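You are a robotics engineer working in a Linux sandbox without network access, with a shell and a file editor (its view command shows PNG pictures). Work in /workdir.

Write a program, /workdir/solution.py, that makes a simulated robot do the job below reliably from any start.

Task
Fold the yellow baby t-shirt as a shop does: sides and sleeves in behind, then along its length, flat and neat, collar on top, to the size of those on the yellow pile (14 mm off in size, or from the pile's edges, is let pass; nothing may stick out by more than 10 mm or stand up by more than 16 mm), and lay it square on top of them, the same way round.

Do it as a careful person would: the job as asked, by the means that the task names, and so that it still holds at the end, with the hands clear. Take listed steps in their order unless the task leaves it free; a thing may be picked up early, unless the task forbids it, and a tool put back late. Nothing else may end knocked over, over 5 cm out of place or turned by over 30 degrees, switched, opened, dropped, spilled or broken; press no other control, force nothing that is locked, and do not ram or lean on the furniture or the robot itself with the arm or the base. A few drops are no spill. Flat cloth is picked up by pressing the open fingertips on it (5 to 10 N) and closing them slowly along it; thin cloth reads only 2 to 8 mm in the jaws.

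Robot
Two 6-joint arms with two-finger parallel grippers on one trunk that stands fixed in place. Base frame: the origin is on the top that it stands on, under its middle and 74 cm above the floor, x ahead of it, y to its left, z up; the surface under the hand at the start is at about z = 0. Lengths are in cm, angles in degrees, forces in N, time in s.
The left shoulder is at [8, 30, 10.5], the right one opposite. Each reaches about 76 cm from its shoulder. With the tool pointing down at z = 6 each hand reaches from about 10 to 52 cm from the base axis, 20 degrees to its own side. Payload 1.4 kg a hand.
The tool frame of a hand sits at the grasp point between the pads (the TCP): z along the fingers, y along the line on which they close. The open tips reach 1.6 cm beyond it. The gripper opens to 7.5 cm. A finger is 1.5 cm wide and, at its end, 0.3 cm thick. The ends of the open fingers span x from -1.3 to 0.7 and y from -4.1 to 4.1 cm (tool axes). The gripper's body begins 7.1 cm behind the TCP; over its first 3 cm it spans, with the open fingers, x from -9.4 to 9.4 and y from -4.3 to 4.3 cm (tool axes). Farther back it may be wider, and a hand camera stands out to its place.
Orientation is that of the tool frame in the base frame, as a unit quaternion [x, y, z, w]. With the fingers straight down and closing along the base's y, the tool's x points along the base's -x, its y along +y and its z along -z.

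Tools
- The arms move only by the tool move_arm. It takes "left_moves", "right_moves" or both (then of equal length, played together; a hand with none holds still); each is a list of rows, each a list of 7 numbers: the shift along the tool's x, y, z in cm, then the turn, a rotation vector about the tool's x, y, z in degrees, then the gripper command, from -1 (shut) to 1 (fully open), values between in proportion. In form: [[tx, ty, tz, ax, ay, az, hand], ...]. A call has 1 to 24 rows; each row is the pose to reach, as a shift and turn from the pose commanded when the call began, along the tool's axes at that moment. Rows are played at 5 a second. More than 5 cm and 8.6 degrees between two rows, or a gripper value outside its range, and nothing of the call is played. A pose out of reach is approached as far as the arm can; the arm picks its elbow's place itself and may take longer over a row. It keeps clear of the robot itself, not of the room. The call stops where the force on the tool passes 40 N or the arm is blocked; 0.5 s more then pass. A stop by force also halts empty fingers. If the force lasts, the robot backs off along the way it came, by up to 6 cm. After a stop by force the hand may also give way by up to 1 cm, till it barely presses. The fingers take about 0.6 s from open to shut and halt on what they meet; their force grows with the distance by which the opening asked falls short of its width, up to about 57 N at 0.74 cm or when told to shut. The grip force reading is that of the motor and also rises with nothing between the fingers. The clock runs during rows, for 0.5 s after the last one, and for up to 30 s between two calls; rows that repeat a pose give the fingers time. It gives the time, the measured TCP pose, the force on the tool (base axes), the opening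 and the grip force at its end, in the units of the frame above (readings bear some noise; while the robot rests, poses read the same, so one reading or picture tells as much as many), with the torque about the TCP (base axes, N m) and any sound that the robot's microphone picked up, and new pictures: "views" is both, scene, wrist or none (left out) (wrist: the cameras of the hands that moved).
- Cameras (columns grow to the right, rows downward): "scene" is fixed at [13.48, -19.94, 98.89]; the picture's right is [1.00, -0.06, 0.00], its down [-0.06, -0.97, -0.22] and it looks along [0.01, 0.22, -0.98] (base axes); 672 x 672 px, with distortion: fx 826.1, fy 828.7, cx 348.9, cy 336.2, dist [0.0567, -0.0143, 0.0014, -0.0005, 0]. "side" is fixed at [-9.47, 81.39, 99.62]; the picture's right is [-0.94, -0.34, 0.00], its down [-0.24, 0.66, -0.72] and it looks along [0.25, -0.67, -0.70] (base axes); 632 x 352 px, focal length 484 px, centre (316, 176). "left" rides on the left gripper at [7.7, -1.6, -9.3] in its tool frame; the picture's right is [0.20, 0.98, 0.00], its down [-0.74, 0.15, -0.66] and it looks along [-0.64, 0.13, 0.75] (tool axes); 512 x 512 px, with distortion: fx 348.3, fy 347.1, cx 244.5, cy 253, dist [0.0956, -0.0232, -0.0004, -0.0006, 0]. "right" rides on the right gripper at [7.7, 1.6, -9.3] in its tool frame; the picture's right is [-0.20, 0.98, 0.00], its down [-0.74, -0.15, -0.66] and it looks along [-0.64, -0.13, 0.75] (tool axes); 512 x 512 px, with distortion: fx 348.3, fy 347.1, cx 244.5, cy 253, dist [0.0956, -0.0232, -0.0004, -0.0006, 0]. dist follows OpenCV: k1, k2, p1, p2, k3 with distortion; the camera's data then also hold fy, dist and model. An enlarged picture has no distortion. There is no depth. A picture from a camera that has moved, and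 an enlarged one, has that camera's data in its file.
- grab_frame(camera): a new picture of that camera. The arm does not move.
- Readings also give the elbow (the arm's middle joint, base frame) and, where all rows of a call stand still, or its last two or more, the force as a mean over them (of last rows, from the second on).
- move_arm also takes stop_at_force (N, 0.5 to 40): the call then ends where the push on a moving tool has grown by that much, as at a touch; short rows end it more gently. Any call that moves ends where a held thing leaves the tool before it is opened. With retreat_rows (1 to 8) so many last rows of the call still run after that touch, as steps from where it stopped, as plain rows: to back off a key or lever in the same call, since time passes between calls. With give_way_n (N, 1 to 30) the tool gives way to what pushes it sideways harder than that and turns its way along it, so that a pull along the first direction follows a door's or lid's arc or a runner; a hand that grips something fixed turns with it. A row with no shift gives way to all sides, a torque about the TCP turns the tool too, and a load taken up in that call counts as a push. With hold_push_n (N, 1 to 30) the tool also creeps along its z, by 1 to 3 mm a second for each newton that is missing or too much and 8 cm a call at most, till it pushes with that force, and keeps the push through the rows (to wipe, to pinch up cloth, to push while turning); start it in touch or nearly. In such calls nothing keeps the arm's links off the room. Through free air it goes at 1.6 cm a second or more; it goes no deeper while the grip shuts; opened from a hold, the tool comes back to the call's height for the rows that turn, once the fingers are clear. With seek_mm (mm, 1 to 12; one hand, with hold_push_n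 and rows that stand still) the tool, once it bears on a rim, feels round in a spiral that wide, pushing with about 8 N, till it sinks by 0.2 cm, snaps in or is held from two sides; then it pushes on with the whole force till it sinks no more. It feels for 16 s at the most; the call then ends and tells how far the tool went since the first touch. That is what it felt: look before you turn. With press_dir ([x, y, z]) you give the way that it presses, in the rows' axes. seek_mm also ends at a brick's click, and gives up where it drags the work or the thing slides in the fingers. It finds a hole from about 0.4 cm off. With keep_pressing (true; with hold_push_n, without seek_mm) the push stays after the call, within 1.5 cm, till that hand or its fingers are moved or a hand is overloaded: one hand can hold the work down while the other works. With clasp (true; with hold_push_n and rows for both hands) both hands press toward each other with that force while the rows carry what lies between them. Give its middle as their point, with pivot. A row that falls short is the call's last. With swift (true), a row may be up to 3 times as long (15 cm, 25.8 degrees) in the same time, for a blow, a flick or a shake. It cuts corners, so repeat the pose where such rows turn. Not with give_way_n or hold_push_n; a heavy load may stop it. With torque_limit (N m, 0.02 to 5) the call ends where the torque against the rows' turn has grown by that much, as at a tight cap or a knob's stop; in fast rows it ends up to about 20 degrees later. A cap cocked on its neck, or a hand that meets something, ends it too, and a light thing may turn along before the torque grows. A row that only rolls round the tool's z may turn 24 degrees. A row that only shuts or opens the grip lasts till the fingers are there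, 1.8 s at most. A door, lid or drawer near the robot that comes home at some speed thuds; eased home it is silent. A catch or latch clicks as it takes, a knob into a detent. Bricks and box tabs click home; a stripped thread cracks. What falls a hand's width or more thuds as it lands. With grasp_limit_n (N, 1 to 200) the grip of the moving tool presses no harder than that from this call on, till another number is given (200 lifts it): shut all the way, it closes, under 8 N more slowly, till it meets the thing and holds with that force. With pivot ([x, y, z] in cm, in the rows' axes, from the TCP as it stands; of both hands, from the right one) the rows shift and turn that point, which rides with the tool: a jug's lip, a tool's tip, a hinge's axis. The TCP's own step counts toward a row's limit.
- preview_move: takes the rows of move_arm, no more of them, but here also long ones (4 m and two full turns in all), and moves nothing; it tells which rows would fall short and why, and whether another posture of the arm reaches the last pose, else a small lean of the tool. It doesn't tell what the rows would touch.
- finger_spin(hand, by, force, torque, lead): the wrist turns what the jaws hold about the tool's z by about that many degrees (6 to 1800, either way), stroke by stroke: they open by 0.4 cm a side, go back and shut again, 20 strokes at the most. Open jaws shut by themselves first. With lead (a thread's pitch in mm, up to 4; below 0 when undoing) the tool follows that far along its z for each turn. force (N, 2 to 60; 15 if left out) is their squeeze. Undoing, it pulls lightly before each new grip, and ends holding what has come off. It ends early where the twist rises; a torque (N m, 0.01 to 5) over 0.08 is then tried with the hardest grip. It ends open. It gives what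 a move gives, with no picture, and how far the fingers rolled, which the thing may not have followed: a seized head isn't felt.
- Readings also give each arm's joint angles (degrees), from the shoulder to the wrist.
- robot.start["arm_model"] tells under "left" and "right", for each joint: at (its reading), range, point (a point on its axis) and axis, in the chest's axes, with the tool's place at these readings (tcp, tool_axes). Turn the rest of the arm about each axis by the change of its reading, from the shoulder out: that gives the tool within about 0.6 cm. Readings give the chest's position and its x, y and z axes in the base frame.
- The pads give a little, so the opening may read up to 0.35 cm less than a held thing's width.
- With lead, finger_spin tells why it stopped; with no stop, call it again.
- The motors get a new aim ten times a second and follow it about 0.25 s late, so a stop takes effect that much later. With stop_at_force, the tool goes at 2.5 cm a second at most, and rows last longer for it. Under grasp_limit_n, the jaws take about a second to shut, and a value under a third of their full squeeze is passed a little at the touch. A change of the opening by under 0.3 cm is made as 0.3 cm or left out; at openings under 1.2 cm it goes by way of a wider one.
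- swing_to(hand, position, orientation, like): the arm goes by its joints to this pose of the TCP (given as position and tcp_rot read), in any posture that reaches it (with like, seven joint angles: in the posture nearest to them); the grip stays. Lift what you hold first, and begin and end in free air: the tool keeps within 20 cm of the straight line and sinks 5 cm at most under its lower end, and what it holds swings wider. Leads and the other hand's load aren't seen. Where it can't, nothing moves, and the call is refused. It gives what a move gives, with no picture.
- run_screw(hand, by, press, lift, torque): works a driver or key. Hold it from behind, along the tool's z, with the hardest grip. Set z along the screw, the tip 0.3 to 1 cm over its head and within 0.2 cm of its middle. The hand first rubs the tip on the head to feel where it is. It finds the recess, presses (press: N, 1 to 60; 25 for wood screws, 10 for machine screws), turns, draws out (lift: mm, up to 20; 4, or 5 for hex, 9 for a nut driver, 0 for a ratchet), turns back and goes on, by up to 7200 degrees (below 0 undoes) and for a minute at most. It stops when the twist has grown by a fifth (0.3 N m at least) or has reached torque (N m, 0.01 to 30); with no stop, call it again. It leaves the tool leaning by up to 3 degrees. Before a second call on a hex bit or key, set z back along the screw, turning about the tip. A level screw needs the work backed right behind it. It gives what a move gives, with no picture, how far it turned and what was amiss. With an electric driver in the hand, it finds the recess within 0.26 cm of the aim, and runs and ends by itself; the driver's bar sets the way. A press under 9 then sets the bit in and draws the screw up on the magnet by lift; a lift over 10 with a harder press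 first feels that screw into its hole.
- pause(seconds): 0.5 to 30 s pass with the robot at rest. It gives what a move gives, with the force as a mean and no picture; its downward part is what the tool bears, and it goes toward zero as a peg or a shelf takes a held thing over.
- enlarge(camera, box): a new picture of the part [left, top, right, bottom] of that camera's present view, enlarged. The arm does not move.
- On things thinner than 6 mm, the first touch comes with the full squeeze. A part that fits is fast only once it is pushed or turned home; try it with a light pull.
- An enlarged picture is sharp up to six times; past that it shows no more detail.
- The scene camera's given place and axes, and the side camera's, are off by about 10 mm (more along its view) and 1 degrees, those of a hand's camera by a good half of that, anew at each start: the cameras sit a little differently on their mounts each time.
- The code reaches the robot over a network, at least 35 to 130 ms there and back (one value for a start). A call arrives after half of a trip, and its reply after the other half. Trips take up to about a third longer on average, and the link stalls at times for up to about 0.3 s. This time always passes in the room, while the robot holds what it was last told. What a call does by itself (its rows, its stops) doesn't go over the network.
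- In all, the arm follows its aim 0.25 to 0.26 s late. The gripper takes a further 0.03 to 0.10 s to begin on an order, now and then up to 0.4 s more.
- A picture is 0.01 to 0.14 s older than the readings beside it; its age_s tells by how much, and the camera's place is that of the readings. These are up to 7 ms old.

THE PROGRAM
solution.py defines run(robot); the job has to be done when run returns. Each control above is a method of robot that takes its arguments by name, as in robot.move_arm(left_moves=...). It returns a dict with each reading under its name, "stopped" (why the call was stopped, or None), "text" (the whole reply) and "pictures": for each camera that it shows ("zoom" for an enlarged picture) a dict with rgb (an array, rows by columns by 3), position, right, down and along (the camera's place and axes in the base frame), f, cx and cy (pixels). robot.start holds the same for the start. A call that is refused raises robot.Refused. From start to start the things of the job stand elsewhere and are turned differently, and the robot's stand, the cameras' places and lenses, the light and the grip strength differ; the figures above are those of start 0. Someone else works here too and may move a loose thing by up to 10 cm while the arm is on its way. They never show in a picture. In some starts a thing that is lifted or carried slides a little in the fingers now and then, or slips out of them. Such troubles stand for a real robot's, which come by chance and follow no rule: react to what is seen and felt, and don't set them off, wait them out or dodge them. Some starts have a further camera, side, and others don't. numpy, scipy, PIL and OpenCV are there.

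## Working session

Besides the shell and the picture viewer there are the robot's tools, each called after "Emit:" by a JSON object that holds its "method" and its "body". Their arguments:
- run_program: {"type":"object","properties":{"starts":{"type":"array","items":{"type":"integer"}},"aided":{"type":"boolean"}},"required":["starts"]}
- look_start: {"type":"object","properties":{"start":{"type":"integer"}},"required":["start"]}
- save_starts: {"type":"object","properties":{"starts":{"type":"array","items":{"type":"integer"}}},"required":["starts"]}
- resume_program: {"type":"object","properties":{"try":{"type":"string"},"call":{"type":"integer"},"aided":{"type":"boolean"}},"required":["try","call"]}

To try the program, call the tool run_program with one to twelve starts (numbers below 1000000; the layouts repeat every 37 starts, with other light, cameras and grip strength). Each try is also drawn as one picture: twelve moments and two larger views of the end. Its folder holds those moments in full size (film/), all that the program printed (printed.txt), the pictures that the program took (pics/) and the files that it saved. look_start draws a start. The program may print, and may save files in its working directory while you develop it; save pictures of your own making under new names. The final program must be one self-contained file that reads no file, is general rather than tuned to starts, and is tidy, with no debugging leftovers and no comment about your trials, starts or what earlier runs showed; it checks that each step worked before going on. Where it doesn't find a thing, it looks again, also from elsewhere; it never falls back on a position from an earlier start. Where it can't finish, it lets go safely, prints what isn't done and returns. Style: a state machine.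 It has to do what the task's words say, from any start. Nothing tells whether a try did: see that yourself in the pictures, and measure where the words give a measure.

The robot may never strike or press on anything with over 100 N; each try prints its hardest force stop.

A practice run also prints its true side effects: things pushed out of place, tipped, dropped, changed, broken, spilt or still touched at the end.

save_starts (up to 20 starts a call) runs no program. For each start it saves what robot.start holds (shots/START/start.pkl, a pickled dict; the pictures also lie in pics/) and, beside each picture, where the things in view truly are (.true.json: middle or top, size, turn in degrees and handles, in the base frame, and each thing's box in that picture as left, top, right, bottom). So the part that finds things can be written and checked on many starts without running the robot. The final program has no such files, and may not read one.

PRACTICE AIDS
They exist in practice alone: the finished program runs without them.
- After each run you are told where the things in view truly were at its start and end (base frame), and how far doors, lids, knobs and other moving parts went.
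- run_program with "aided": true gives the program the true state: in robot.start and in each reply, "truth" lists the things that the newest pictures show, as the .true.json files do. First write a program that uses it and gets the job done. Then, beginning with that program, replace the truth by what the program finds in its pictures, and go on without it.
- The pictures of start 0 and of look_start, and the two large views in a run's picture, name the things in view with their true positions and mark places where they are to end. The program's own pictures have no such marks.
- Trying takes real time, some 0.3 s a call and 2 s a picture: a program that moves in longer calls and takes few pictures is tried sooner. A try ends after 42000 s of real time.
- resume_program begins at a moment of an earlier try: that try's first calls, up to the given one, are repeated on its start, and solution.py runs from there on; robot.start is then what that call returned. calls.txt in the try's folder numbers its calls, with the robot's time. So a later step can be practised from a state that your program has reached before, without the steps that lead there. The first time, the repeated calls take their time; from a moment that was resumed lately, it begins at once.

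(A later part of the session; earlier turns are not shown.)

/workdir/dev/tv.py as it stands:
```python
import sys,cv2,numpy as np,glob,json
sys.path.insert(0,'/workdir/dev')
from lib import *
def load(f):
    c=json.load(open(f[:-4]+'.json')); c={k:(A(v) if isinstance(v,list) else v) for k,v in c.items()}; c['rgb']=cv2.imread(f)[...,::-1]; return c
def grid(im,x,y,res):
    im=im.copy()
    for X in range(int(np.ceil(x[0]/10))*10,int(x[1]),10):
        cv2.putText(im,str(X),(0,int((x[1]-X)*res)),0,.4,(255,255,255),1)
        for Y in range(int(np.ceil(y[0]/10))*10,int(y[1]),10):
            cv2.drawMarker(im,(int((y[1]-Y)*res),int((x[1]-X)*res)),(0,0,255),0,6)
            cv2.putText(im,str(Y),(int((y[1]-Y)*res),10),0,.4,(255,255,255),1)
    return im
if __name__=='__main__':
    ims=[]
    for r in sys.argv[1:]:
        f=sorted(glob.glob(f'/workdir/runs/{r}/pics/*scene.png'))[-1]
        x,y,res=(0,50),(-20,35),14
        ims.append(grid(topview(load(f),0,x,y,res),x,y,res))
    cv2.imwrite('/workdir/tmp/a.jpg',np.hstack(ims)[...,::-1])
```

```bash
cd /workdir && cat dev/h.py && cat dev/p.py
```

```text
"""dev harness round src/motion.py"""
import sys,os,time,pickle; sys.path[:0]=['/workdir/src','/workdir/dev']
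from motion import *
from lib import project,topview,rigid2
from tv import grid
A=np.array
REF=[[21.0, 5.8, 0.2], [18.4, 2.6, 0.2], [28.9, -4.2, 0.2], [13.4, -1.0, 1.2],[16.7, 9.4, 0.3]]
def startno(): return int(os.getcwd().split('start')[-1].split('_')[0]) if 'start' in os.getcwd() else 0
def variant():
    import fcntl
    with open('/workdir/tmp/queue','r+') as f:
        fcntl.flock(f,fcntl.LOCK_EX); L=f.read().split('\n'); f.seek(0); f.truncate(); f.write('\n'.join(L[1:]))
    print('variant',L[0]); return eval('dict('+L[0]+')')
class Proxy:
    def __init__(s,robot): s._r=robot; s.start=robot.start; s.Refused=robot.Refused; s.calls=0; s.truth=robot.start.get('truth')
    def __getattr__(s,n):
        def f(**k):
            r=getattr(s._r,n)(**k); s.calls+=1
            if r.get('truth'): s.truth=r['truth']
            return r
        return f
class Dev(Motion):
    def __init__(s,robot,state=None):
        s.f=open('log.txt','w',buffering=1); s.t0=time.time(); s.mem={}; s.start=startno(); s.tag=''
        if not state: return super().__init__(Proxy(robot))
        s.robot=Proxy(robot); d=pickle.load(open('/workdir/runs/'+state+'.pkl','rb')); s.robot.calls,s.robot.truth=d.pop('calls'),d.pop('truth'); s.__dict__.update(d)
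    def log(s,*a): print(*a,file=s.f)
    def save(s,name):
        s.log('SAVE',name,s.robot.calls); pickle.dump(dict({k:getattr(s,k) for k in('arm','aim','grip','reading','mem','pile')},calls=s.robot.calls,truth=s.robot.truth),open(name+'.pkl','wb'))
    def things(s): t=s.robot.truth; return t['things'] if isinstance(t,dict) else t
    def shirt(s): return next((x for x in s.things() if x['name'].startswith('yellow baby')),None)
    def plan(s,paths):
        t=time.process_time(); p=super().plan(paths); s.log(f'  plan cost={p.cost:.1f} clash={p.clash:.1f} cpu={time.process_time()-t:.1f}'); return p
    def send(s,nodes,**k):
        try: super().send(nodes,**k)
        except Trouble as e: s.log('TROUBLE',e,[l for l in s.reading['text'].split('\n') if 'reach' in l]); raise
        finally:
            s.log(f"{s.tag} #{s.robot.calls} t={s.reading['time_s']} w={time.time()-s.t0:.0f}",*[f"| {h[0]} {s.tip(h).round(1)} d={(s.tip(h)-s.aim[h][:3]).round(1)} {s.aim[h][3:].round()} o={s.opening(h)}" for h in nodes])
    def cam(s,c):
        if c not in s.mem: s.mem[c]={k:v for k,v in s.robot.grab_frame(camera=c)['pictures'][c].items() if k!='rgb'}
        return s.mem[c]
    def zoom(s,name,c,half=24,z=0):
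        cam=s.cam('scene'); u=project(cam,A([[c[0]+i*half,c[1]+j*half,z] for i in(-1,1) for j in(-1,1)])); m=project(cam,at(c,z))[0]; r=min(335,np.linalg.norm(u[0]-u[1])*.58)
        m=np.clip(m,r,672-r); p=s.robot.enlarge(camera='scene',box=[int(v) for v in(*(m-r),*(m+r))])['pictures']['zoom']
        x,y,res=(c[0]-half,c[0]+half),(c[1]-half,c[1]+half),300/half
        cv2.imwrite(name+'.jpg',grid(topview(p,z,x,y,res),x,y,res)[...,::-1])
        x=s.shirt() if s.robot.truth else None
        if x: s.log('   truth',name,*[f'{k}={x[k]}'.replace(' ','') for k in('centre','top_z','own_corners','neck','lies_open','corners') if k in x])
    def sideview(s,name,c,half=15):
        cam=s.cam('side'); m=project(cam,A(c,float))[0]; r=min(170,half*cam['f']/distance(c,cam['position'])); m=np.clip(m,r,[632-r,352-r])
        cv2.imwrite(name+'.jpg',cv2.resize(s.robot.enlarge(camera='side',box=[int(v) for v in(*(m-r),*(m+r))])['pictures']['zoom']['rgb'],(600,600))[...,::-1])
    def approach(s,tracks,z=-.8,lean=None):
        """tracks: hand -> [(point,jaws), stops...]"""
        paths={}
        for h,t in tracks.items():
            p,j=t[0]
            l=lean[h] if lean else (0,0); paths[h]=[Stop(at(p,9),j,FREE,l),Stop(at(p,max(z,0)+3.3),j,TOUCH,l),Stop(at(p,z),j,TOUCH,l,speed=9)]+list(t[1:])
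        return s.plan(paths)
    def pinch(s,plan,op=4,over=1):
        hands=list(plan.nodes); s.tag='down'; s.play(plan,2,opening=op); todo=hands
        for k in range(3):
            s.tag='close'; s.shift({h:[0,0,-.03*(over>1)*over] for h in todo},rows=over,opening=0,over=over)
            s.log('PINCH',k,over,*[(h,s.opening(h)) for h in todo])
            todo=[h for h in todo if s.opening(h)<.1]
            if not todo: return
            s.tag='retry'; s.shift({h:[0,0,2.5] for h in todo},rows=2); s.shift({h:[0,0,0] for h in todo},opening=op+1); s.shift({h:[0,0,-2.8] for h in todo},rows=3)
        raise Trouble('pinch')
    def release(s,op=3,hands=HANDS):
        s.tag='open'; s.shift({h:[0,0,0] for h in hands},opening=op)
    def park(s,hands=HANDS,up=7):
        s.tag='park'; s.go({h:[Stop(s.aim[h][:3]+[0,0,up],s.aim[h][3]+90,HOLD),Stop([27,SIDE[h]*42,14],None)] for h in hands})
from h import *
LAY=pickle.load(open('/workdir/tmp/lay.pkl','rb'))
def setup(b):
    sh=b.shirt(); T,th=rigid2(REF,sh['own_corners']+[sh['neck']]); L=LAY[b.start%37]
    d=1 if abs(th)>90 else -1; py=L['pile'][1]; b.pile=at(L['pile'],6)
    b.mem.update(d=d,yc=min(0,py-33) if d>0 else max(0,py+33),pile=L['pile'],pyaw=L['yaw'])
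    return T,th
def pass1(b,T,th,end_jaws=0,zr=1.5,shake=0,dry=False,xs=((16,38),(46,23))):
    d,yc=b.mem['d'],b.mem['yc']; cuffs=[(T([32,-3.6]),40+th),(T([11.6,-.7]),th)]
    cuffs=dict(zip(HANDS,cuffs if d>0 else cuffs[::-1])); x0,x1=xs[d<0]
    tr={}
    for h,(p,j) in cuffs.items():
        y=lambda w:yc+SIDE[h]*w
        mid=.5*p+.5*A([26 if d>0 else 32,y(16)])
        tr[h]=[(p,j),Stop(at(p,5),j,HOLD),Stop(at(mid,15),None),Stop([26 if d>0 else 36,y(17.7),28],None),Stop([x0,y(17.5),22],end_jaws),Stop([x0+d*6,y(17.7),11],end_jaws,HOLD),Stop([x1-d*3,y(17.7),3],end_jaws,HOLD),Stop([x1,y(17.7),zr],end_jaws,HOLD)]
    plan=b.approach(tr)
    if dry: return plan
    b.pinch(plan); b.tag='lay'; b.play(plan,5)
    if shake:
        b.send({h:b.aim[h]+np.outer([1,1,0,0,1,1,0,0,0,0],[4.5,0,0,0,0,0]) for h in HANDS})
    b.play(plan); b.release(3.5); b.park()
def page(b,over=15,lift=0,op=4,zr=1.0,inset=(1.8,1.3),dry=False):
    d,yc=b.mem['d'],b.mem['yc']; sh=b.shirt(); C=A(sh['own_corners'])[:,:2]
    hem=sorted(C[:2],key=lambda p:-p[1]); lat=unit(hem[0]-hem[1]); up=A([lat[1],-lat[0]])*d
    G={h:hem[i]+up*inset[0]-SIDE[h]*lat*inset[1] for i,h in enumerate(HANDS)}; m=(G['left']+G['right'])/2
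    R=19.5; crease=m+up*R; w=distance(*G.values())/2+.2; xe=10.5 if d>0 else 49
    tr={}
    for h in HANDS:
        s=SIDE[h]*lat*w
        arc=lambda a,e=0:at(crease+s-up*(R+e)*np.cos(np.radians(a)),zr+(R+e)*np.sin(np.radians(a)))
        back=lambda a,e=0:A([xe+d*(1.5+R-(R+e)*np.cos(np.radians(a))),yc+SIDE[h]*w,zr+(R+e)*np.sin(np.radians(a))]); j=bearing(lat)
        tr[h]=[(G[h],j)]+[Stop(arc(a,e),j,HOLD) for a,e in((30,0),(60,0),(90,lift/2),(90+over,lift))]+[Stop(back(a,e),90,HOLD) for a,e in((80,lift),(55,lift/3),(25,0),(0,1.5))]
    plan=b.approach(tr)
    if dry: return plan
    b.pinch(plan,op); b.tag='page'; b.play(plan); b.release(3); b.park()
def safe(f):
    def run(robot):
        try: f(robot)
        except Trouble as e: print('TROUBLE',e)
    return run
def pass1b(b,T,th,end_jaws=0,zt=10.5,back=10,dry=False):
    d,yc=b.mem['d'],b.mem['yc']; cuffs=[(T([32,-3.6]),40+th),(T([11.6,-.7]),th)]
    cuffs=dict(zip(HANDS,cuffs if d>0 else cuffs[::-1])); x0=33 if d>0 else 24
    tr={}
    for h,(p,j) in cuffs.items():
        y=lambda w:yc+SIDE[h]*w
        mid=.5*p+.5*A([28,y(16)])
        tr[h]=[(p,j),Stop(at(p,5),j,HOLD),Stop(at(mid,15),None),Stop([x0,y(17.7),26],None),Stop([x0-d*3,y(17.7),20],end_jaws),Stop([x0-d*14,y(17.7),zt+2],end_jaws,HOLD),
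          Stop([x0-d*14,y(17.7),zt],end_jaws,HOLD,speed=8),Stop([x0-d*(14-back*.7),y(17.7),zt*.6],end_jaws,HOLD,speed=15),Stop([x0-d*(14-back*1.2),y(17.7),2.5],end_jaws,HOLD,speed=15)]
    plan=b.approach(tr)
    if dry: return plan
    b.pinch(plan); b.tag='lay'; b.play(plan); b.release(3.5); b.park()
def shoulders(b,G,jaws,op=4,zr=1.2,flip=True,top=32,x1=None,dry=False):
    d,yc=b.mem['d'],b.mem['yc']; w=distance(*G.values())/2+.3; x1=x1 or (41 if d>0 else 17); tr={}
    for h in HANDS:
        y=yc+SIDE[h]*w; p=G[h]; x0=x1-d*(28 if top>25 else 14)
        tr[h]=[(p,jaws[h]),Stop(at(p,6),jaws[h],HOLD),Stop([.5*p[0]+.5*x0,y,top*.75],0,FREE),Stop([x0+d*3,y,top],0,FREE),Stop([x0,y,top-2],0,FREE),Stop([x0+d*abs(x1-x0)*.55,y,top*.55],0,HOLD),Stop([x1-d*3,y,4],0,HOLD),Stop([x1,y,zr],0,HOLD,speed=12)]
    plan=b.approach(tr)
    if dry: return plan
    b.pinch(plan,op); b.tag='shoulders'; b.play(plan); b.release(3); b.park()
def shoulder_points(b):
    sh=b.shirt(); C=sorted(A(sh['own_corners'])[2:,:2],key=lambda p:-p[1]); n=A(sh['neck'][:2]); lat=unit(C[0]-C[1])
    return {h:n+unit(C[i]-n)*10.5 for i,h in enumerate(HANDS)},{h:bearing(lat)+90 for h in HANDS}

class Frame:
    def __init__(s,o,up): s.o=A(o[:2],float); s.up=unit(up[:2]); s.lat=A([-s.up[1],s.up[0]]); s.lat*=np.sign(s.lat[1]); s.a=bearing(s.up)
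    def __call__(s,l,u,z=0): return at(s.o+l*s.lat+u*s.up,z)
    def inv(s,p): p=A(p[:2])-s.o; return A([p@s.lat,p@s.up])
def hemframe(b):
    C=A(b.shirt()['own_corners'])[:,:2]; hem=sorted(C[:2],key=lambda p:-p[1]); lat=unit(hem[0]-hem[1])
    return Frame((hem[0]+hem[1])/2,A([lat[1],-lat[0]])*b.mem['d'])
def unflap(b,w=14.7,inn=5.3,drag=3,op=4.5,top=11,tilt=0,dry=False):
    F=hemframe(b); un=F.inv(b.shirt()['neck'])[1]; uc=(33+un)/2; u0=un+inn; R=uc-u0; b.log('neck',un,'crease',uc); tr={}
    for h in HANDS:
        l=SIDE[h]*w; e=SIDE[h]*(w+.6); L=lambda k:-F.up*k*tilt
        tr[h]=[(F(l,u0)[:2],F.a),Stop(F(l,u0+1,4),F.a,HOLD),Stop(F(e,uc-1,top-1),F.a,HOLD),Stop(F(e,uc+R*.7,top),F.a,HOLD,L(.5)),Stop(F(e,uc+R+drag*.6,5),F.a,HOLD,L(1)),Stop(F(e,uc+R+drag+1,1.2),F.a,HOLD,L(1),speed=12)]
    plan=b.approach(tr)
    if dry: return plan
    b.pinch(plan,op); b.tag='unflap'; b.play(plan,5); b.sideview('m',F(0,uc+3,6),22); b.play(plan); b.release(3); b.park()

def pass1u(b,T,th,xh=None,travel=25,zr=1.5,dry=False,w=17.6):
    """lay face up, flap underneath. xh: where the hem is to end"""
    d,yc=b.mem['d'],b.mem['yc']; cuffs=[(T([32,-3.6]),40+th),(T([11.6,-.7]),th)]
    cuffs=dict(zip(HANDS,cuffs if d>0 else cuffs[::-1])); xh=xh or (41 if d>0 else 21); x1=xh-d*22; x0=x1+d*travel
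    tr={}
    for h,(p,j) in cuffs.items():
        y=yc+SIDE[h]*w; top=A([36 if d>0 else 24,y]); mid=.5*p+.5*top
        tr[h]=[(p,j),Stop(at(p,5),j,HOLD),Stop(at(mid,15),None),Stop(at(top,27),None),Stop([x0,y,23],0),Stop([x0-d*travel*.45,y,13],0,HOLD),Stop([x1+d*2.5,y,3],0,HOLD,speed=16),Stop([x1,y,zr],0,HOLD,speed=12)]
    plan=b.approach(tr)
    if dry: return plan
    b.pinch(plan); b.tag='lay'; b.play(plan,5); b.play(plan); b.release(3.5); b.park()
def turn(b,xc=None,drag=2,op=4,zr=1.0,inset=(1.8,1.3),R=19.7,incl=20,dry=False):
    d=b.mem['d']; F=hemframe(b); F=Frame(F.o,-F.up); C=A(b.shirt()['own_corners'])[:,:2]; w=distance(C[0],C[1])/2-inset[1]
    xc=xc or (32 if d>0 else 29); yc=b.mem['yc']; G=Frame([xc,yc],A([-d,0.])); tr={}
    for h in HANDS:
        l=SIDE[h]*(11.3+.2); arc=lambda a,k=1,e=0:G(l,e-R*k*np.cos(np.radians(a)),zr+R*k*np.sin(np.radians(a)))
        p=F(SIDE[h]*w,inset[0])
        tr[h]=[(p[:2],F.a+90),Stop(p+[0,0,2.5],F.a+90,HOLD),Stop(arc(incl),90,HOLD,speed=15)]+[Stop(arc(a,k,e),90,HOLD) for a,k,e in((50,.97,0),(90,.93,0),(130,.97,0),(160,1,drag/2))]+[Stop(arc(180,1,drag),90,HOLD,speed=12)]
    plan=b.approach(tr)
    if dry: return plan
    b.pinch(plan,op); b.tag='turn'; b.play(plan); b.release(3); b.park()

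# ---- folds
import vision as V, draw
FLAT=V.Pattern(('hem',(0,0),(12.5,0)),('side',(12.5,0),(12.9,19.7)),('pit',(12.9,19.7),(16.3,19.3)),('cuff',(16.3,19.3),(20.1,25.2)),('sleeve',(20.1,25.2),(13.2,29.6)),('shoulder',(13.2,29.6),(6.2,32.1)),('collar',(6.2,32.1),(4.4,33.8)),('collar',(4.4,33.8),(0,32.8)))
def truthframe(b):
    sh=b.shirt(); C=A(sh['own_corners'])[:,:2]; o=(C[0]+C[1])/2
    return V.Frame(o,bearing(A(sh['neck'][:2])-o))
def snap(b,name,F,half=20,along=17,lines=True):
    """top view about the shirt"""
    c=F.point(0,along); cam=b.cam('scene'); u=project(cam,A([[c[0]+i*half,c[1]+j*half,0] for i in(-1,1) for j in(-1,1)])); m=project(cam,at(c,0))[0]; r=min(335,np.linalg.norm(u[0]-u[1])*.6)
    m=np.clip(m,r,672-r); p=b.robot.enlarge(camera='scene',box=[int(v) for v in(*(m-r),*(m+r))])['pictures']['zoom']
    v=V.View(p); off=b.mem.get('off',np.zeros(2)); v=v.moved(np.r_[off,0,0,0,0]); n=500
    U,L=np.meshgrid(np.linspace(along+half,along-half,n),np.linspace(half,-half,n),indexing='ij'); px=v.pixels(np.dstack([F.point(L,U),np.full(U.shape,b.mem.get('z',.6))])).astype(np.float32)
    im=cv2.remap(v.rgb,px,None,cv2.INTER_CUBIC); P=lambda l,u:(int((half-l)*n/2/half),int((along+half-u)*n/2/half))
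    for l in(-8.15,0,8.15):
        for u in(0,8,16,25,33.8): cv2.drawMarker(im,P(l,u),(0,0,255),cv2.MARKER_CROSS,9)
    cv2.imwrite(name+'.jpg',im[...,::-1]); x=b.shirt() if b.robot.truth else None
    if x: b.log('   truth',name,x['top_z'],[F.local(c[:2]).round(1).tolist() for c in x['own_corners']+[x['neck']]],{k:v for k,v in x.items() if k not in('own_corners','neck','corners','box','name','top_z')})
    return v
def fitflat(b):
    F=truthframe(b); v=V.View(b.robot.grab_frame(camera='scene')['pictures']['scene']); sh=min(V.Map([v]).shapes(),key=lambda s:distance(s.centre,F.point(0,17)))
    t=time.process_time(); G=FLAT.fit(sh); b.log('fit',G.origin,G.angle,'truth',F.origin,F.angle,'share',FLAT.share(sh,G),time.process_time()-t)
    b.mem['off']=F.origin-G.origin; b.mem['F']=V.Frame(F.origin,G.angle); return b.mem['F']
def sweep(b,plan,inward,op,stay=1.):
    """close with the inner finger standing still"""
    b.tag='down'; b.play(plan,2,opening=op); b.tag='close'
    b.shift({h:np.r_[inward[h]*op/2*stay,0] for h in plan.nodes},rows=2,opening=0,over=2); b.log('PINCH',*[(h,b.opening(h)) for h in plan.nodes])
def foldtrack(edge,target,bite,op,stay,zr,tilt=0,hk=.8,extra=0):
    """edge point goes to target"""
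    v=unit(target-edge); j=bearing(v); R=distance(edge,target)/2; c=(edge+target)/2
    start=edge+v*(bite-op/2); g=start+v*op/2*stay; r=R-1
    end=target-v*1+v*extra
    return [(start,j),Stop(at(g+v*.25*r,.45*r*hk+.5),j,HOLD,speed=12),Stop(at(c,r*hk+.8),j,HOLD,v*tilt*.4,speed=15),Stop(at(c+.7*(end-c),.6*r*hk+zr*.7),j,HOLD,v*tilt*.8,speed=15),Stop(at(end,zr),j,(4,4,2),v*tilt,speed=10)],v
def fold(b,moves,op=4,stay=1.,bite=3.2,zr=1.2,tilt=0,extra=0,hk=.8,rel=2.5,park=True):
    tr,inward={},{}
    for h,(e,t) in moves.items(): tr[h],inward[h]=foldtrack(e,t,bite,op,stay,zr,tilt,hk,extra)
    plan=b.approach(tr); sweep(b,plan,inward,op,stay); b.tag='fold'; b.play(plan); b.release(rel,list(moves))
    if park: b.park(list(moves))
    else: b.shift({h:[0,0,6] for h in moves},rows=2)
def wrist(b,name,h,half=95):
    pic=b.reading['pictures'].get(h) or b.robot.grab_frame(camera=h)['pictures'][h]; v=V.View(pic); u=v.pixels(b.tip(h)).astype(int)
    box=[int(x) for x in(max(0,u[0]-half),max(0,u[1]-half),min(512,u[0]+half),min(512,u[1]+half))]
    cv2.imwrite(name+'.jpg',cv2.resize(b.robot.enlarge(camera=h,box=box)['pictures']['zoom']['rgb'],(500,500))[...,::-1])
def flip(b,h,edge,target,mode,name,op=3,bite=1.5,stay=1.,t0=0,t1=0,zr=1.2,hk=.8,grip=1.,rel=2.5,wipe=0,press=.8):
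    v=unit(target-edge); j=bearing(v)+90*(mode=='across'); R=distance(edge,target)/2; c=(edge+target)/2; r=R-grip; end=target-v*grip
    T=TOUCH if mode!='across' else (4,40,10); Hd=(1,2,2)
    if mode=='scoop':
        s,k=np.sin(np.radians(t0)),np.cos(np.radians(t0)); off=at(v*k*op/2,s*op/2); a=at(edge-v*1.5,-press)+off; g=at(edge+v*bite,-press)+off
        pre=[Stop(a+[0,0,9],j),Stop(a+[0,0,3],j,T,v*t0),Stop(a,j,T,v*t0,speed=9),Stop(g,j,T,v*t0,speed=7)]; close=-off*stay
    else:
        g=at(edge+v*(bite-op/2*(mode=='along')),-press); pre=[Stop(g+[0,0,9],j),Stop(g+[0,0,3.3],j,T,v*t0),Stop(g,j,T,v*t0,speed=9)]; close=np.r_[v*op/2*stay*(mode=='along'),0]
    L=lambda k:v*(t0*(1-k)-t1*k)
    plan=b.plan({h:pre+[Stop(at(c-v*r*.65,.6*r*hk+.5),j,Hd,L(.2),speed=12),Stop(at(c,r*hk+.8),j,Hd,L(.5),speed=15),Stop(at(c+.7*(end-c),.6*r*hk+zr*.7),j,Hd,L(.85),speed=15),Stop(at(end,zr),j,Hd,L(1),speed=10)]})
    n=len(pre); b.tag='down'; b.play(plan,n-1,opening=op); b.tag='close'; b.shift({h:close},rows=2,opening=0,over=2); b.log('PINCH',name,mode,b.opening(h))
    b.tag='flip'; b.play(plan,n); wrist(b,name+'1',h); b.play(plan); b.release(rel,[h])
    if wipe: b.shift({h:np.r_[v*wipe,0]},rows=3)
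    b.go({h:[Stop(b.aim[h][:3]+np.r_[v*1.5,5],j,HOLD,L(.4))]}); wrist(b,name+'2',h,130)

def fliptrack(edge,target,mode,op=3,bite=1.5,t0=0,t1=0,zr=1.2,hk=.8,grip=1.,press=.8,stay=1.,drift=0):
    v=unit(target-edge); j=bearing(v)+90*(mode=='across'); R=distance(edge,target)/2; c=(edge+target)/2; r=R-grip; end=target-v*grip
    T=TOUCH if mode!='across' else (4,40,6); Hd=(1,1,1)
    g=at(edge+v*(bite-op/2*(mode=='along')),-press); pre=[Stop(g+[0,0,9],j),Stop(g+[0,0,3.3],j,T,v*t0),Stop(g,j,T,v*t0,speed=9)]; close=np.r_[v*op/2*stay*(mode=='along'),0]
    L=lambda k:v*(t0*(1-k)-t1*k)
    return pre+[Stop(at(c-v*r*.65,.65*r*hk+.5),j,Hd,L(.2),speed=12),Stop(at(c,r*hk+.8),j,Hd,L(.5),speed=15),Stop(at(c+.7*(end-c),.65*r*hk+zr*.7),j,Hd,L(.85),speed=15),Stop(at(end,zr),j,Hd,L(1),speed=10),Stop(at(end+v*1.5,zr+5),j,HOLD,L(.4))],close
def flips(b,moves,mode,op=3,rel=2.5,look=None,**k):
    tr,cl={},{}
    for h,(e,t) in moves.items(): tr[h],cl[h]=fliptrack(e,t,mode,op,**k)
    plan=b.plan(tr); b.tag='down'; b.play(plan,2,opening=op); b.tag='close'; b.shift(cl,rows=2,opening=0,over=2); b.log('PINCH',mode,*[b.opening(h) for h in tr])
    b.tag='flip'
    if look: b.play(plan,4); look()
    b.play(plan,6); b.release(rel,list(tr)); b.play(plan)
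def away(b,hands=HANDS): b.tag='away'; b.go({h:[Stop([27,SIDE[h]*42,14],None)] for h in hands})
def tuck(b,P,v0,Q,v,H=13.5,L=12,drag=4,op=3.5,zr=1.5,zl=3,tilt=15,dry=False,look=None,rel=2.5,taut=.3,across=False,splay=0,z=-.8):
    """P,Q: hand -> pinch and final crease points; v0,v: toward the flap"""
    j0,j=bearing(v0)+90*across,bearing(v)+90*across; m=sum(Q.values())/len(Q); tr={}; Hd=(1,.6,.3)
    for h in P:
        q=Q[h]+taut*unit(Q[h]-m)-v*1.2; p=P[h]
        tr[h]=[(p,j0),Stop(at(p-v0*1.5,5),j0,Hd,speed=14),Stop(at(q-v*(L+drag),H),j,Hd if H<20 else (1,.1,.1)),Stop(at(q-v*(L*.6+drag),H*.55),j,Hd,speed=18),Stop(at(q-v*(drag+2),zl+.5),j,Hd,-v*tilt*.5,speed=15),Stop(at(q,zr),j,Hd,-v*tilt,speed=10),Stop(at(q+v*1.5,zr+5),j,HOLD)]
        for st in tr[h][2:]: st.lean=st.lean-splay*unit(Q[h]-m)
        tr[h][1].lean=-splay*unit(p-sum(P.values())/2)
    plan=b.approach(tr,z,{h:tr[h][1].lean for h in P})
    if dry: return plan
    b.pinch(plan,op); b.tag='tuck'
    if look: b.play(plan,4); look()
    b.play(plan,7); b.release(rel,list(P)); b.play(plan); away(b,list(P))
def sidetuck(b,F,G,s,hemhand,c=8.5,**k):
    U={hemhand:1.3,OTHER[hemhand]:30}
    return tuck(b,{h:F.point(s*c,U[h]) for h in HANDS},s*F.left,{h:G.point(s*c,U[h]) for h in HANDS},s*G.left,**k)
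def endtuck(b,F,G,u=16,w=6.3,**k):
    return tuck(b,{h:F.point(G.side(h)*w,u) for h in HANDS},-F.up,{h:G.point(G.side(h)*w,u) for h in HANDS},-G.up,**{**dict(H=17.5,L=15,drag=3,op=4,zr=2.2,zl=4),**k})
def centred(c,a): return V.Frame(A(c)-17*heading(a),a)

def carry(b,h,edge,a0,op=4.5,bite=1.2,drag=1.,zr=8.,dry=False,look=None,tilt=10,length=17.5,top=25.5):
    """edge: middle of the crease; a0: collar direction"""
    a1=b.mem['pyaw']+90; v=-heading(a1); E=A(b.mem['pile'][:2])+v*8.9; q=E-v*1.2; p=edge+heading(a0)*bite; turn=wrap(a1-a0); T=q-v*(length-1.5+drag)
    tr=[(p,a0),Stop(at(p+heading(a0)*2,6),a0,HOLD,speed=12),Stop(at(p+heading(a0)*11,19),a0,LOOSE,speed=15),Stop(at((p+T)/2+[3,0],top+2),a0+turn/2,LOOSE,speed=15),Stop(at(T,top+1.5),a1,HOLD,speed=12),Stop(at(T,top-1.5),a1,HOLD,speed=6),
        Stop(at(q-v*(8+drag),17.5),a1,HOLD,speed=10),Stop(at(q-v*2.5,zr+2.5),a1,HOLD,-v*tilt*.5,speed=10),Stop(at(q,zr),a1,HOLD,-v*tilt,speed=8),Stop(at(q-v*1,zr+5),a1,HOLD),Stop(at(q-v*10,zr+10),a1,LOOSE)]
    plan=b.approach({h:tr},-1.)
    if dry: return plan
    b.pinch(plan,op); b.tag='carry'; b.play(plan,6)
    if look: look()
    b.play(plan,10); b.release(3,[h]); b.play(plan)
def zig(b,F,G,across=True,w=6.5,u=29.3,op=4,z0=0,splay=0,dry=False,look=None,sides=None,short=.5,z=-1.2):
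    """strip in frame F -> packet in frame G (collar at along 33.8)"""
    tr={}; j0,j=F.angle+90*across,G.angle+90*across; lean={}; S=u-1.3
    for h in HANDS:
        s=G.side(h); p=F.point(s*w,u); Q=lambda a,z:at(G.point(s*(w-.6*across),a),z0+z); L=-s*G.left*splay; lean[h]=-s*F.left*splay; Hd=(1,.3,.3); hem=32-short
        tr[h]=[(p,j0),Stop(at(p-F.up*1,6),j0,Hd,lean[h],speed=14),Stop(at(.5*(p-F.up*8)+.5*Q(hem,0)[:2],21),j0+wrap(j-j0)/2,LOOSE,L),Stop(Q(hem+1.5,S+2),j,LOOSE,L,speed=14),Stop(Q(hem+1.5,S+1.5),j,LOOSE,L,speed=1),
               Stop(Q(hem-2,S-1),j,LOOSE,L,speed=10),Stop(Q(16,S-15.5),j,Hd,L,speed=14),Stop(Q(21,S-17),j,Hd,L,speed=14),Stop(Q(u-3,7),j,Hd,L-G.up*8,speed=12),Stop(Q(u,2.4),j,Hd,L-G.up*10,speed=9),Stop(Q(u+1,8),j,HOLD,L)]
    plan=b.approach(tr,z,lean)
    if dry: return plan
    b.pinch(plan,op); b.tag='zig'; b.play(plan,6)
    if look: look('m',6+10)
    b.play(plan,8)
    if look: look('n',6)
    b.play(plan,11); b.release(op); b.play(plan); away(b)
def packet(c,a): return V.Frame(A(c)-24.9*heading(a),a)

def shifted(G,d): return V.Frame(G.point(0,d),G.angle)
def roll(b,F,c=6.5,u=16,w=6.7,H=8,drag=3,op=3.5,splay=15,across=False,z=-.8,zr=2.2,dry=False,look=None,rel=2.5):
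    """F: frame of the top layer; the crease is at along c; afterwards it is at material u"""
    j=F.angle+90*across; R=u-c; tr={}; lean={}; Hd=(1,.6,.3)
    for h in HANDS:
        s=F.side(h); L=lean[h]=-s*F.left*splay; Q=lambda a,z,e=.3:at(F.point(s*(w+e),a),z); end=c-R+2.4-drag
        tr[h]=[(F.point(s*w,u),j),Stop(Q(u-.2*R,.55*H,0),j,Hd,L,speed=12),Stop(Q(u-.55*R,.9*H),j,Hd,L,speed=14),Stop(Q(c,H),j,Hd,L,speed=14),Stop(Q(c-.55*R,.8*H),j,Hd,L,speed=14),Stop(Q(end+drag,.5*H),j,Hd,L+F.up*8,speed=12),Stop(Q(end,zr),j,Hd,L+F.up*12,speed=10),Stop(Q(end-1.5,zr+5),j,HOLD,L)]
    plan=b.approach(tr,z,lean); G=V.Frame(F.point(0,end-1.2-u),F.angle)
    if dry: return plan
    b.pinch(plan,op); b.tag='roll'
    if look: b.play(plan,5); look()
    b.play(plan,8); b.release(rel); b.play(plan); away(b); return G
def hang(b,F,G,z0,w=6.2,u=29.3,op=4.5,splay=15,across=False,z=-1.2,drag=1.5,dry=False,look=None,rel=3):
    """packet in frame F (crease at 16) -> frame G at height z0"""
    tr={}; j0,j=F.angle+90*across,G.angle+90*across; lean={}; S=u-16-1.2; Hd=(1,.3,.3)
    for h in HANDS:
        s=F.side(h); p=F.point(s*w,u); Q=lambda a,z:at(G.point(s*(w+.2),a),z0+z); L=-s*G.left*splay; lean[h]=-s*F.left*splay; c=16+1-drag; j=j0+wrap(G.angle-F.angle)
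        mid=V.Frame(.5*(F.point(0,20)+G.point(0,c)),F.angle+wrap(G.angle-F.angle)/2)
        tr[h]=[(p,j0),Stop(at(p-F.up*1.5,6),j0,Hd,lean[h],speed=12),Stop(at(F.point(s*(w+.2),20),S+3),j0,LOOSE,lean[h],speed=14),Stop(at(mid.point(s*(w+.2),0),z0+S+4),j0+wrap(G.angle-F.angle)/2,LOOSE,-s*mid.left*splay,speed=14),Stop(Q(c,S+3),j,LOOSE,L,speed=12),Stop(Q(c,S+2),j,LOOSE,L,speed=2),
               Stop(Q(c+2,S-.5),j,LOOSE,L,speed=8),Stop(Q(c+.7*S,.65*S),j,Hd,L,speed=10),Stop(Q(u-2,5),j,Hd,L-G.up*8,speed=10),Stop(Q(u,2.2),j,Hd,L-G.up*10,speed=8),Stop(Q(u+1,7),j,HOLD,L)]
    plan=b.approach(tr,z,lean)
    if dry: return plan
    b.pinch(plan,op); b.tag='hang'; b.play(plan,7)
    if look: look()
    b.play(plan,11); b.release(rel); b.play(plan); away(b)

HALF=A([8.15,8.9])
def piles(b,look=True):
    if look: b.robot.grab_frame(camera='scene')
    P=sorted([x for x in b.things() if x['name'].startswith('folded')],key=lambda x:-x['centre'][2])
    b.log('PILE',*[(x['centre'],x['yaw']+90,x['tilt']) for x in P]); return V.Frame(P[0]['centre'][:2],P[0]['yaw']+90)
def screw(P,Q,share):
    turn=wrap(Q.angle-P.angle); d=Q.origin-P.origin
    k=np.sin(np.radians(share*turn/2+1e-9*share))/np.sin(np.radians(turn/2+1e-9))
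    return V.Frame(P.origin+k*np.linalg.norm(d)*heading(bearing(d)+(share-1)*turn/2),P.angle+share*turn)
def push(b,h,P,Q,face,e,op=7.5,lean=20,z=.7,speed=10,dry=False):
    """face: direction of the push in the pile's frame (0 = toward the collar)"""
    half=HALF[1-face//90%2]; n=max(2,int(abs(wrap(Q.angle-P.angle))/12)+1)
    def stop(F,back,z,firm=(4,10,2),speed=speed):
        v=heading(F.angle+face); return Stop(at(F.origin-v*(half+back)+e*heading(F.angle+face+90),z),F.angle+face+90,firm,v*lean,speed)
    path=[stop(P,4,10,FREE,22),stop(P,3,z,speed=15),stop(P,.8,z)]+[stop(screw(P,Q,(k+1)/n),.8,z) for k in range(n)]+[stop(Q,3,z+.5),stop(Q,4,10,HOLD,22)]
    keep,b.pile=b.pile,None; plan=b.plan({h:path}); b.pile=keep
    if dry: return plan
    b.tag='push'; b.play(plan,opening=op)
def slide(b,h,poses,z=5,dry=False,speed=9):
    best=None; keep,b.pile=b.pile,None
    for o in (0,90):
        P=poses[0]; path=[Stop(at(P.origin,13),P.angle+o),Stop(at(P.origin,8),P.angle+o,TOUCH),Stop(at(P.origin,z),P.angle+o,TOUCH,speed=8)]; a=P.angle
        for P,Q in zip(poses,poses[1:]):
            n=int(abs(wrap(Q.angle-P.angle))/10)+1
            path+=[Stop(at(P.origin+(Q.origin-P.origin)*(k+1)/n,z),a+o+wrap(Q.angle-P.angle)*(k+1)/n,TOUCH,speed=speed) for k in range(n)]; a+=wrap(Q.angle-P.angle)
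        path.append(Stop(at(Q.origin,13),a+o,HOLD)); plan=b.plan({h:path})
        if best is None or plan.cost<best.cost: best=plan
    b.pile=keep
    if dry: return best
    b.tag='slide'; b.play(best,opening=7.5); b.pile=at(Q.origin,6)
def scrape(b,F,P,u=16,w=6.7,H=9,op=4,splay=15,across=False,z=-1.,dry=False,look=None,rel=2.5,zr=8.2,speed=14):
    tr={}; lean={}; Hd=(1,.6,.3); j=F.angle+90*across; j1=j+wrap(P.angle-F.angle)
    for h in HANDS:
        s=F.side(h); L=lean[h]=-s*F.left*splay; Q=lambda a,z,e=.3:at(F.point(s*(w+e),a),z); R=lambda a,z:at(P.point(s*(w+.3),a),z)
        tr[h]=[(F.point(s*w,u),j),Stop(Q(u-2,4,0),j,Hd,L,speed=12),Stop(Q(u-8,H-1.5),j,Hd,L,speed=speed),Stop(R(10,H),j1,Hd,L,speed=speed),Stop(R(2,H),j1,Hd,L,speed=speed),Stop(R(-5,H),j1,Hd,L,speed=speed),Stop(R(-7.7,zr),j1,Hd,L,speed=8),Stop(R(-9,zr+5),j1,HOLD,L)]
    b.pile=at(P.origin,4.5); plan=b.approach(tr,z,lean); b.pile=at(P.origin,8)
    if dry: return plan
    b.pinch(plan,op); b.tag='scrape'
    if look: b.play(plan,5); look('m'); b.play(plan,6); look('n')
    b.play(plan,8); b.release(rel); b.play(plan); away(b)
def lpath(b,F,way,u=16,w=6.5,op=3.5,splay=0,across=True,z=-1.,swift=True,dry=False,rel=2.5,taut=.2):
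    """way: (along, z, speed) of the pinch line"""
    tr={}; lean={}; j=F.angle+90*across
    for h in HANDS:
        s=F.side(h); L=lean[h]=-s*F.left*splay; Q=lambda a,z:at(F.point(s*(w+taut),a),z)
        tr[h]=[(F.point(s*w,u),j)]+[Stop(Q(a,z),j,(1,.2,.2),L,v) for a,z,v in way]+[Stop(Q(way[-1][0]-1,way[-1][1]+5),j,HOLD,L)]
    plan=b.approach(tr,z,lean)
    if dry: return plan
    b.pinch(plan,op); b.tag='l'; b.play(plan,-2,swift=swift); b.release(rel); b.play(plan); away(b)
    return shifted(F,way[-1][0]-1.2-u)
def dabs(b,h,spots,jaws,op=2.6,z=-.5,z0=0,up=3.5,speed=14):
    path=[Stop(at(spots[0],9+z0),jaws)]
    for p in spots: path+=[Stop(at(p,z0+up),jaws,HOLD),Stop(at(p,z0+z),jaws,HOLD,speed=speed),Stop(at(p,z0+z-.05),jaws,HOLD,speed=1),Stop(at(p,z0+up),jaws,HOLD)]
    b.tag='dab'; b.go({h:path},opening=op)
```

```bash
cd /workdir && ls runs/039_start0 && cat runs/039_start0/log.txt && cat dev/row.py && S=500 C=3 python3 dev/row.py 039 a bl cl
```

```text
a.jpg
calls.txt
cl.jpg
film
film.png
hl.jpg
hr.jpg
log.txt
pics
printed.txt
s3.pkl
solution.py
fit [45.20199041  5.98040742] 180.01389174468918 truth [47.1   5.95] 179.73555981837995 share 1.0 0.17329379999999994
  plan cost=6.5 clash=-2.2 cpu=0.3
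hover #17 t=51.4 w=6 | l [45.3 18.6  2.3] d=[0.  0.  0.1] [ 0. 16.  0.] o=3.55 | r [45.3 -6.4  2.5] d=[-0.   0.3  0.3] [ 0. 16.  0.] o=3.5
  mount left [-0.72  0.2   0.9 ]
  edge left 0.5 moved 0.33
  mount right [0.29 0.16 0.2 ]
  edge right -0.9 moved -0.73
down #18 t=52.7 w=14 | l [45.7 18.2  0.2] d=[ 0.4 -0.   0.9] [ 0. 16.  0.] o=3.55 | r [45.3 -7.6  0. ] d=[0.  0.1 0.7] [ 0. 16.  0.] o=3.5
close #19 t=53.7 w=27 | l [46.  17.8  0.3] d=[ 0.7 -0.4  1. ] [ 0. 16.  0.] o=0.23 | r [45.5 -7.6  0.1] d=[0.2 0.1 0.8] [ 0. 16.  0.] o=0.2
PINCH h ('left', 0.23) ('right', 0.2)
  plan cost=17.6 clash=-0.8 cpu=0.1
flip #20 t=56.3 w=60 | l [45.2  9.9  0.8] d=[-0.1 -0.1 -0.2] [ 0. 16. -8.] o=0.23 | r [45.2  0.8  0.9] d=[-0.1 -0.2 -0.1] [-15.   8.  32.] o=0.2
open #21 t=57.7 w=77 | l [45.2  9.9  0.8] d=[-0.1 -0.  -0.2] [ 0. 16. -8.] o=2.02 | r [45.3  0.9  1.1] d=[-0.  -0.   0.1] [-15.   8.  32.] o=2.0
open #22 t=58.6 w=87 | l [45.3  7.9  1.3] d=[-0. -0.  0.] [ 0. 16. -8.] o=2.02 | r [45.2  2.9  1.5] d=[-0.1 -0.   0.2] [-15.   8.  32.] o=2.0
open #23 t=59.6 w=96 | l [45.2  8.   5.8] d=[-0.1  0.  -0.5] [ 0. 16. -8.] o=2.02 | r [45.2  2.8  5.9] d=[-0.1 -0.1 -0.4] [-15.   8.  32.] o=2.0
  plan cost=0.2 clash=-2.4 cpu=0.3
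away #24 t=63.0 w=106 | l [27.1 41.9 14. ] d=[ 0.1 -0.1 -0. ] [30.  2.  1.] o=2.02 | r [ 27.1 -41.9  14. ] d=[0.1 0.1 0. ] [-30.   2.  -1.] o=2.0
   truth a 2.8 [[-2.0, 1.1], [4.7, 0.1], [19.5, 23.4], [-19.0, 22.4], [-0.2, 32.1]] {'centre': [30.6, 5.9, 0.6], 'lies_open': 0.81}
SAVE s3 25
  plan cost=0.0 clash=-2.3 cpu=0.1
hover #26 t=65.4 w=110 | l [22.4 25.4  2.4] d=[0.1 0.1 0.2] [0. 0. 0.] o=4.03
  mount left [-0.7   0.08  1.  ]
  edge left 2.4 moved 2.5
down #27 t=66.6 w=117 | l [22.3 22.8  0.1] d=[0.  0.1 0.8] [0. 0. 0.] o=4.0
close #28 t=67.8 w=126 | l [22.3 22.4  0.1] d=[ 0.1 -0.3  0.8] [0. 0. 0.] o=0.2
PINCH c ('left', 0.2)
  plan cost=0.2 clash=-3.9 cpu=0.1
flip #29 t=70.8 w=146 | l [22.2  4.2  1.2] d=[-0.1 -0.1  0.2] [ 0. -0. 20.] o=0.2
open #30 t=71.8 w=158 | l [22.2  4.3  1.2] d=[-0.1 -0.1  0.2] [ 0. -0. 20.] o=2.0
open #31 t=72.7 w=165 | l [22.3  2.3  1.4] d=[ 0.  -0.1  0.1] [ 0. -0. 20.] o=2.0
TROUBLE a pose is out of reach ['left hand out of reach, approached as far as the arm can: row 2 (row 2: joint 4 at its end (1 is at the shoulder); short by 0.6 cm and 0.0 degrees)']
open #32 t=73.7 w=177 | l [22.3  2.5  5.4] d=[0. 0. 0.] [-0. -0. 20.] o=2.0
import sys,cv2,numpy as np,glob,os
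# row.py RUN names... : the pictures that exist, side by side
T=[]
for r in sorted(glob.glob(f'/workdir/runs/{sys.argv[1]}*'),key=lambda r:(int(r.split("start")[-1].split("_")[0]),r)):
    for n in sys.argv[2:]:
        if os.path.exists(f'{r}/{n}.jpg'):
            s=int(os.environ.get('S',380)); im=cv2.resize(cv2.imread(f'{r}/{n}.jpg'),(s,s),interpolation=cv2.INTER_AREA); cv2.putText(im,r.split("/")[-1].replace("_start","-")+n,(4,20),0,.7,(0,0,255),2); T.append(im)
T=T or [np.zeros((20,20,3),np.uint8)]; c=min(len(T),int(os.environ.get('C',4))); T+=[0*T[0]]*(-len(T)%c)
cv2.imwrite('/workdir/tmp/a.jpg',np.vstack([np.hstack(T[i:i+c]) for i in range(0,len(T),c)]),[1,92])
```

View /workdir/runs/039_start0/a.jpg

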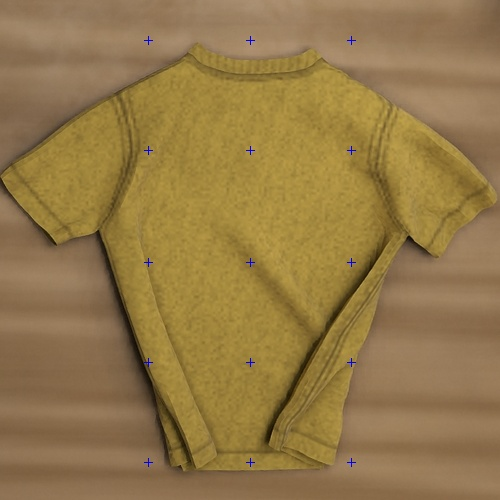

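```bash
cd /workdir && ls runs/039_start0/film runs/039_start0/pics; cat tmp/k.py; cat dev/lib.py | head -60
```

```text
runs/039_start0/film:
00_47s.png
01_48s.png
02_48s.png
03_53s.png
04_53s.png
05_59s.png
06_59s.png
07_65s.png
08_65s.png
09_71s.png
10_71s.png
11_74s.png

runs/039_start0/pics:
025_zoom.json
025_zoom.png
026_scene.json
026_scene.png
027_left.json
027_left.png
027_right.json
027_right.png
037_zoom.json
037_zoom.png
038_left.json
038_left.png
import sys; sys.path.insert(0,'/workdir/dev')
from p import *
os.chdir('/workdir/tmp')
class R: Refused=Exception
r=R(); r.start={}; b=Dev(r,'027_start0/s4'); F=b.mem['F']
for h in HANDS: b.aim[h]=np.r_[27,SIDE[h]*42,14,SIDE[h]*30,0,0]
def show(n,p,ks=(2,)): print(n,round(p.cost),round(p.clash,1),[p.nodes[h][p.marks[k]].round().astype(int).tolist() for k in ks for h in p.nodes])
for a in (91,97):
  for c in ([29,-12],[32,-12]):
    P=V.Frame(c,a); G=V.Frame(P.point(0,10.9),a); b.pile=A([22.5,-26,6]); print(a,c)
    show(' T1',sidetuck(b,F,G,1,'right',H=26,L=21,dry=True)); show(' T2',sidetuck(b,G,G,-1,'right',H=16,L=12,drag=3,dry=True))
    show(' slide',slide(b,'right',[V.Frame([22.5,-26.2],1),V.Frame(P.point(0,-6),a),P],dry=True))
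    for ac in(0,1): show(' scrape',scrape(b,G,P,dry=True,across=ac,splay=15*(1-ac)),(2,8))
import numpy as np, cv2, time, pickle, os
from scipy.spatial.transform import Rotation as Rot, Slerp
A=np.array
HANDS=('left','right')
def unit(v):
    v=np.asarray(v,float); return v/np.linalg.norm(v)
DOWN=Rot.from_quat([0,1,0,0])
def orient(yaw=0,lean=0,lean_dir=None):
    """fingers down, camera side away from direction yaw; fingers lean toward lean_dir"""
    if lean_dir is None: lean_dir=yaw
    a=np.radians(lean_dir)
    return Rot.from_rotvec(np.radians(lean)*A([np.sin(a),-np.cos(a),0]))*Rot.from_euler('z',yaw,degrees=True)*DOWN
class Kin:
    def __init__(s,m,chest):
        idx=[0,1,3,4,5,6]; s.idx=idx
        s.at=np.radians(A(m['at'])[idx]); s.rng=np.radians(A(m['range'])[idx])
        s.pt=A(m['point'])[idx]+chest; s.ax=A(m['axis'])[idx]; s.ax/=np.linalg.norm(s.ax,axis=1)[:,None]
        s.tcp=A(m['tcp'])+chest; s.R=Rot.from_matrix(A(m['tool_axes']).T).as_matrix()
    def fk(s,q):
        R=np.eye(3);t=np.zeros(3);P=[];X=[]
        for i in range(6):
            p=R@s.pt[i]+t;a=R@s.ax[i];P.append(p);X.append(a)
            Q=cv2.Rodrigues(a*(q[i]-s.at[i]))[0]
            R=Q@R;t=Q@(t-p)+p
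        return R@s.tcp+t,R@s.R,A(P),A(X)
    def ik(s,pos,rot,q=None,it=40):
        R=rot.as_matrix(); q=s.at.copy() if q is None else q.copy()
        for _ in range(it):
            p,Rc,P,X=s.fk(q)
            e=np.r_[pos-p,20*cv2.Rodrigues(R@Rc.T)[0].ravel()]
            if np.abs(e).max()<.01: break
            J=np.vstack([np.cross(X,p-P).T,20*X.T])
            d=np.linalg.solve(J.T@J+.5*np.eye(6),J.T@e)
            q=q+d*min(1,.4/np.abs(d).max())
        margin=np.degrees(min((q-s.rng[:,0]).min(),(s.rng[:,1]-q).min()))
        return q,(margin if np.abs(e).max()<.05 else -99)
def project(c,P):
    P=np.atleast_2d(P); R=A([c['right'],c['down'],c['along']]); q=(P-c['position'])@R.T
    x=q[:,:2]/q[:,2:]
    if c.get('dist') is not None:
        k1,k2,p1,p2,k3=c['dist']; r2=(x**2).sum(1); u,v=x.T; g=1+k1*r2+k2*r2**2+k3*r2**3
        x=np.c_[u*g+2*p1*u*v+p2*(r2+2*u*u),v*g+p1*(r2+2*v*v)+2*p2*u*v]
    return x*[c['f'],c.get('fy',c['f'])]+[c['cx'],c['cy']]
def topview(c,z=0,x=(-5,65),y=(-45,45),res=10):
    X,Y=np.meshgrid(x[1]-np.arange(int((x[1]-x[0])*res))/res,y[1]-np.arange(int((y[1]-y[0])*res))/res,indexing='ij')
    u=project(c,np.c_[X.ravel(),Y.ravel(),np.full(X.size,z)]).astype(np.float32).reshape(*X.shape,2)
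    return cv2.remap(np.ascontiguousarray(c['rgb']),u[...,0],u[...,1],cv2.INTER_CUBIC)
class Bot:
    def __init__(s,robot,state=None):
        s.robot=robot; s.r=robot.start; s.t0=time.time(); s.start=int(os.getcwd().split('start')[-1].split('_')[0]) if 'start' in os.getcwd() else -1
        if state: s.__dict__.update(pickle.load(open(state,'rb'))); return
        s.kin={h:Kin(s.r['arm_model'][h],A(s.r['chest position'])) for h in HANDS}
        s.cmd={h:s.pose(h) for h in HANDS}; s.grip={h:1. for h in HANDS}
    def save(s,name='state.pkl'):
        pickle.dump({k:getattr(s,k) for k in('kin','cmd','grip','r')},open(name,'wb'))
    def pose(s,h): return A(s.r[h+'_position']),Rot.from_quat(s.r[h+'_tcp_rot'])
    def joints(s,h): return np.radians(A(s.r[h+'_joint angles'])[[0,1,3,4,5,6]])
    def shirt(s):
        t=s.r.get('truth') or []
        if isinstance(t,dict): t=t['things']
```

View /workdir/runs/039_start0/film/11_74s.png

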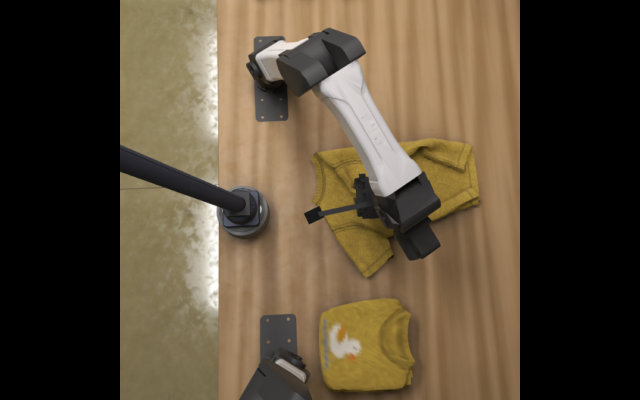

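```bash
cd /workdir && python3 -c "
import cv2,numpy as np
r='runs/039_start0/'
T=[cv2.resize(cv2.imread(r+n),(400,400)) for n in('hl.jpg','cl.jpg','pics/038_left.png')]
cv2.imwrite('tmp/a.jpg',np.hstack(T))"
```

```text
(no output)
```

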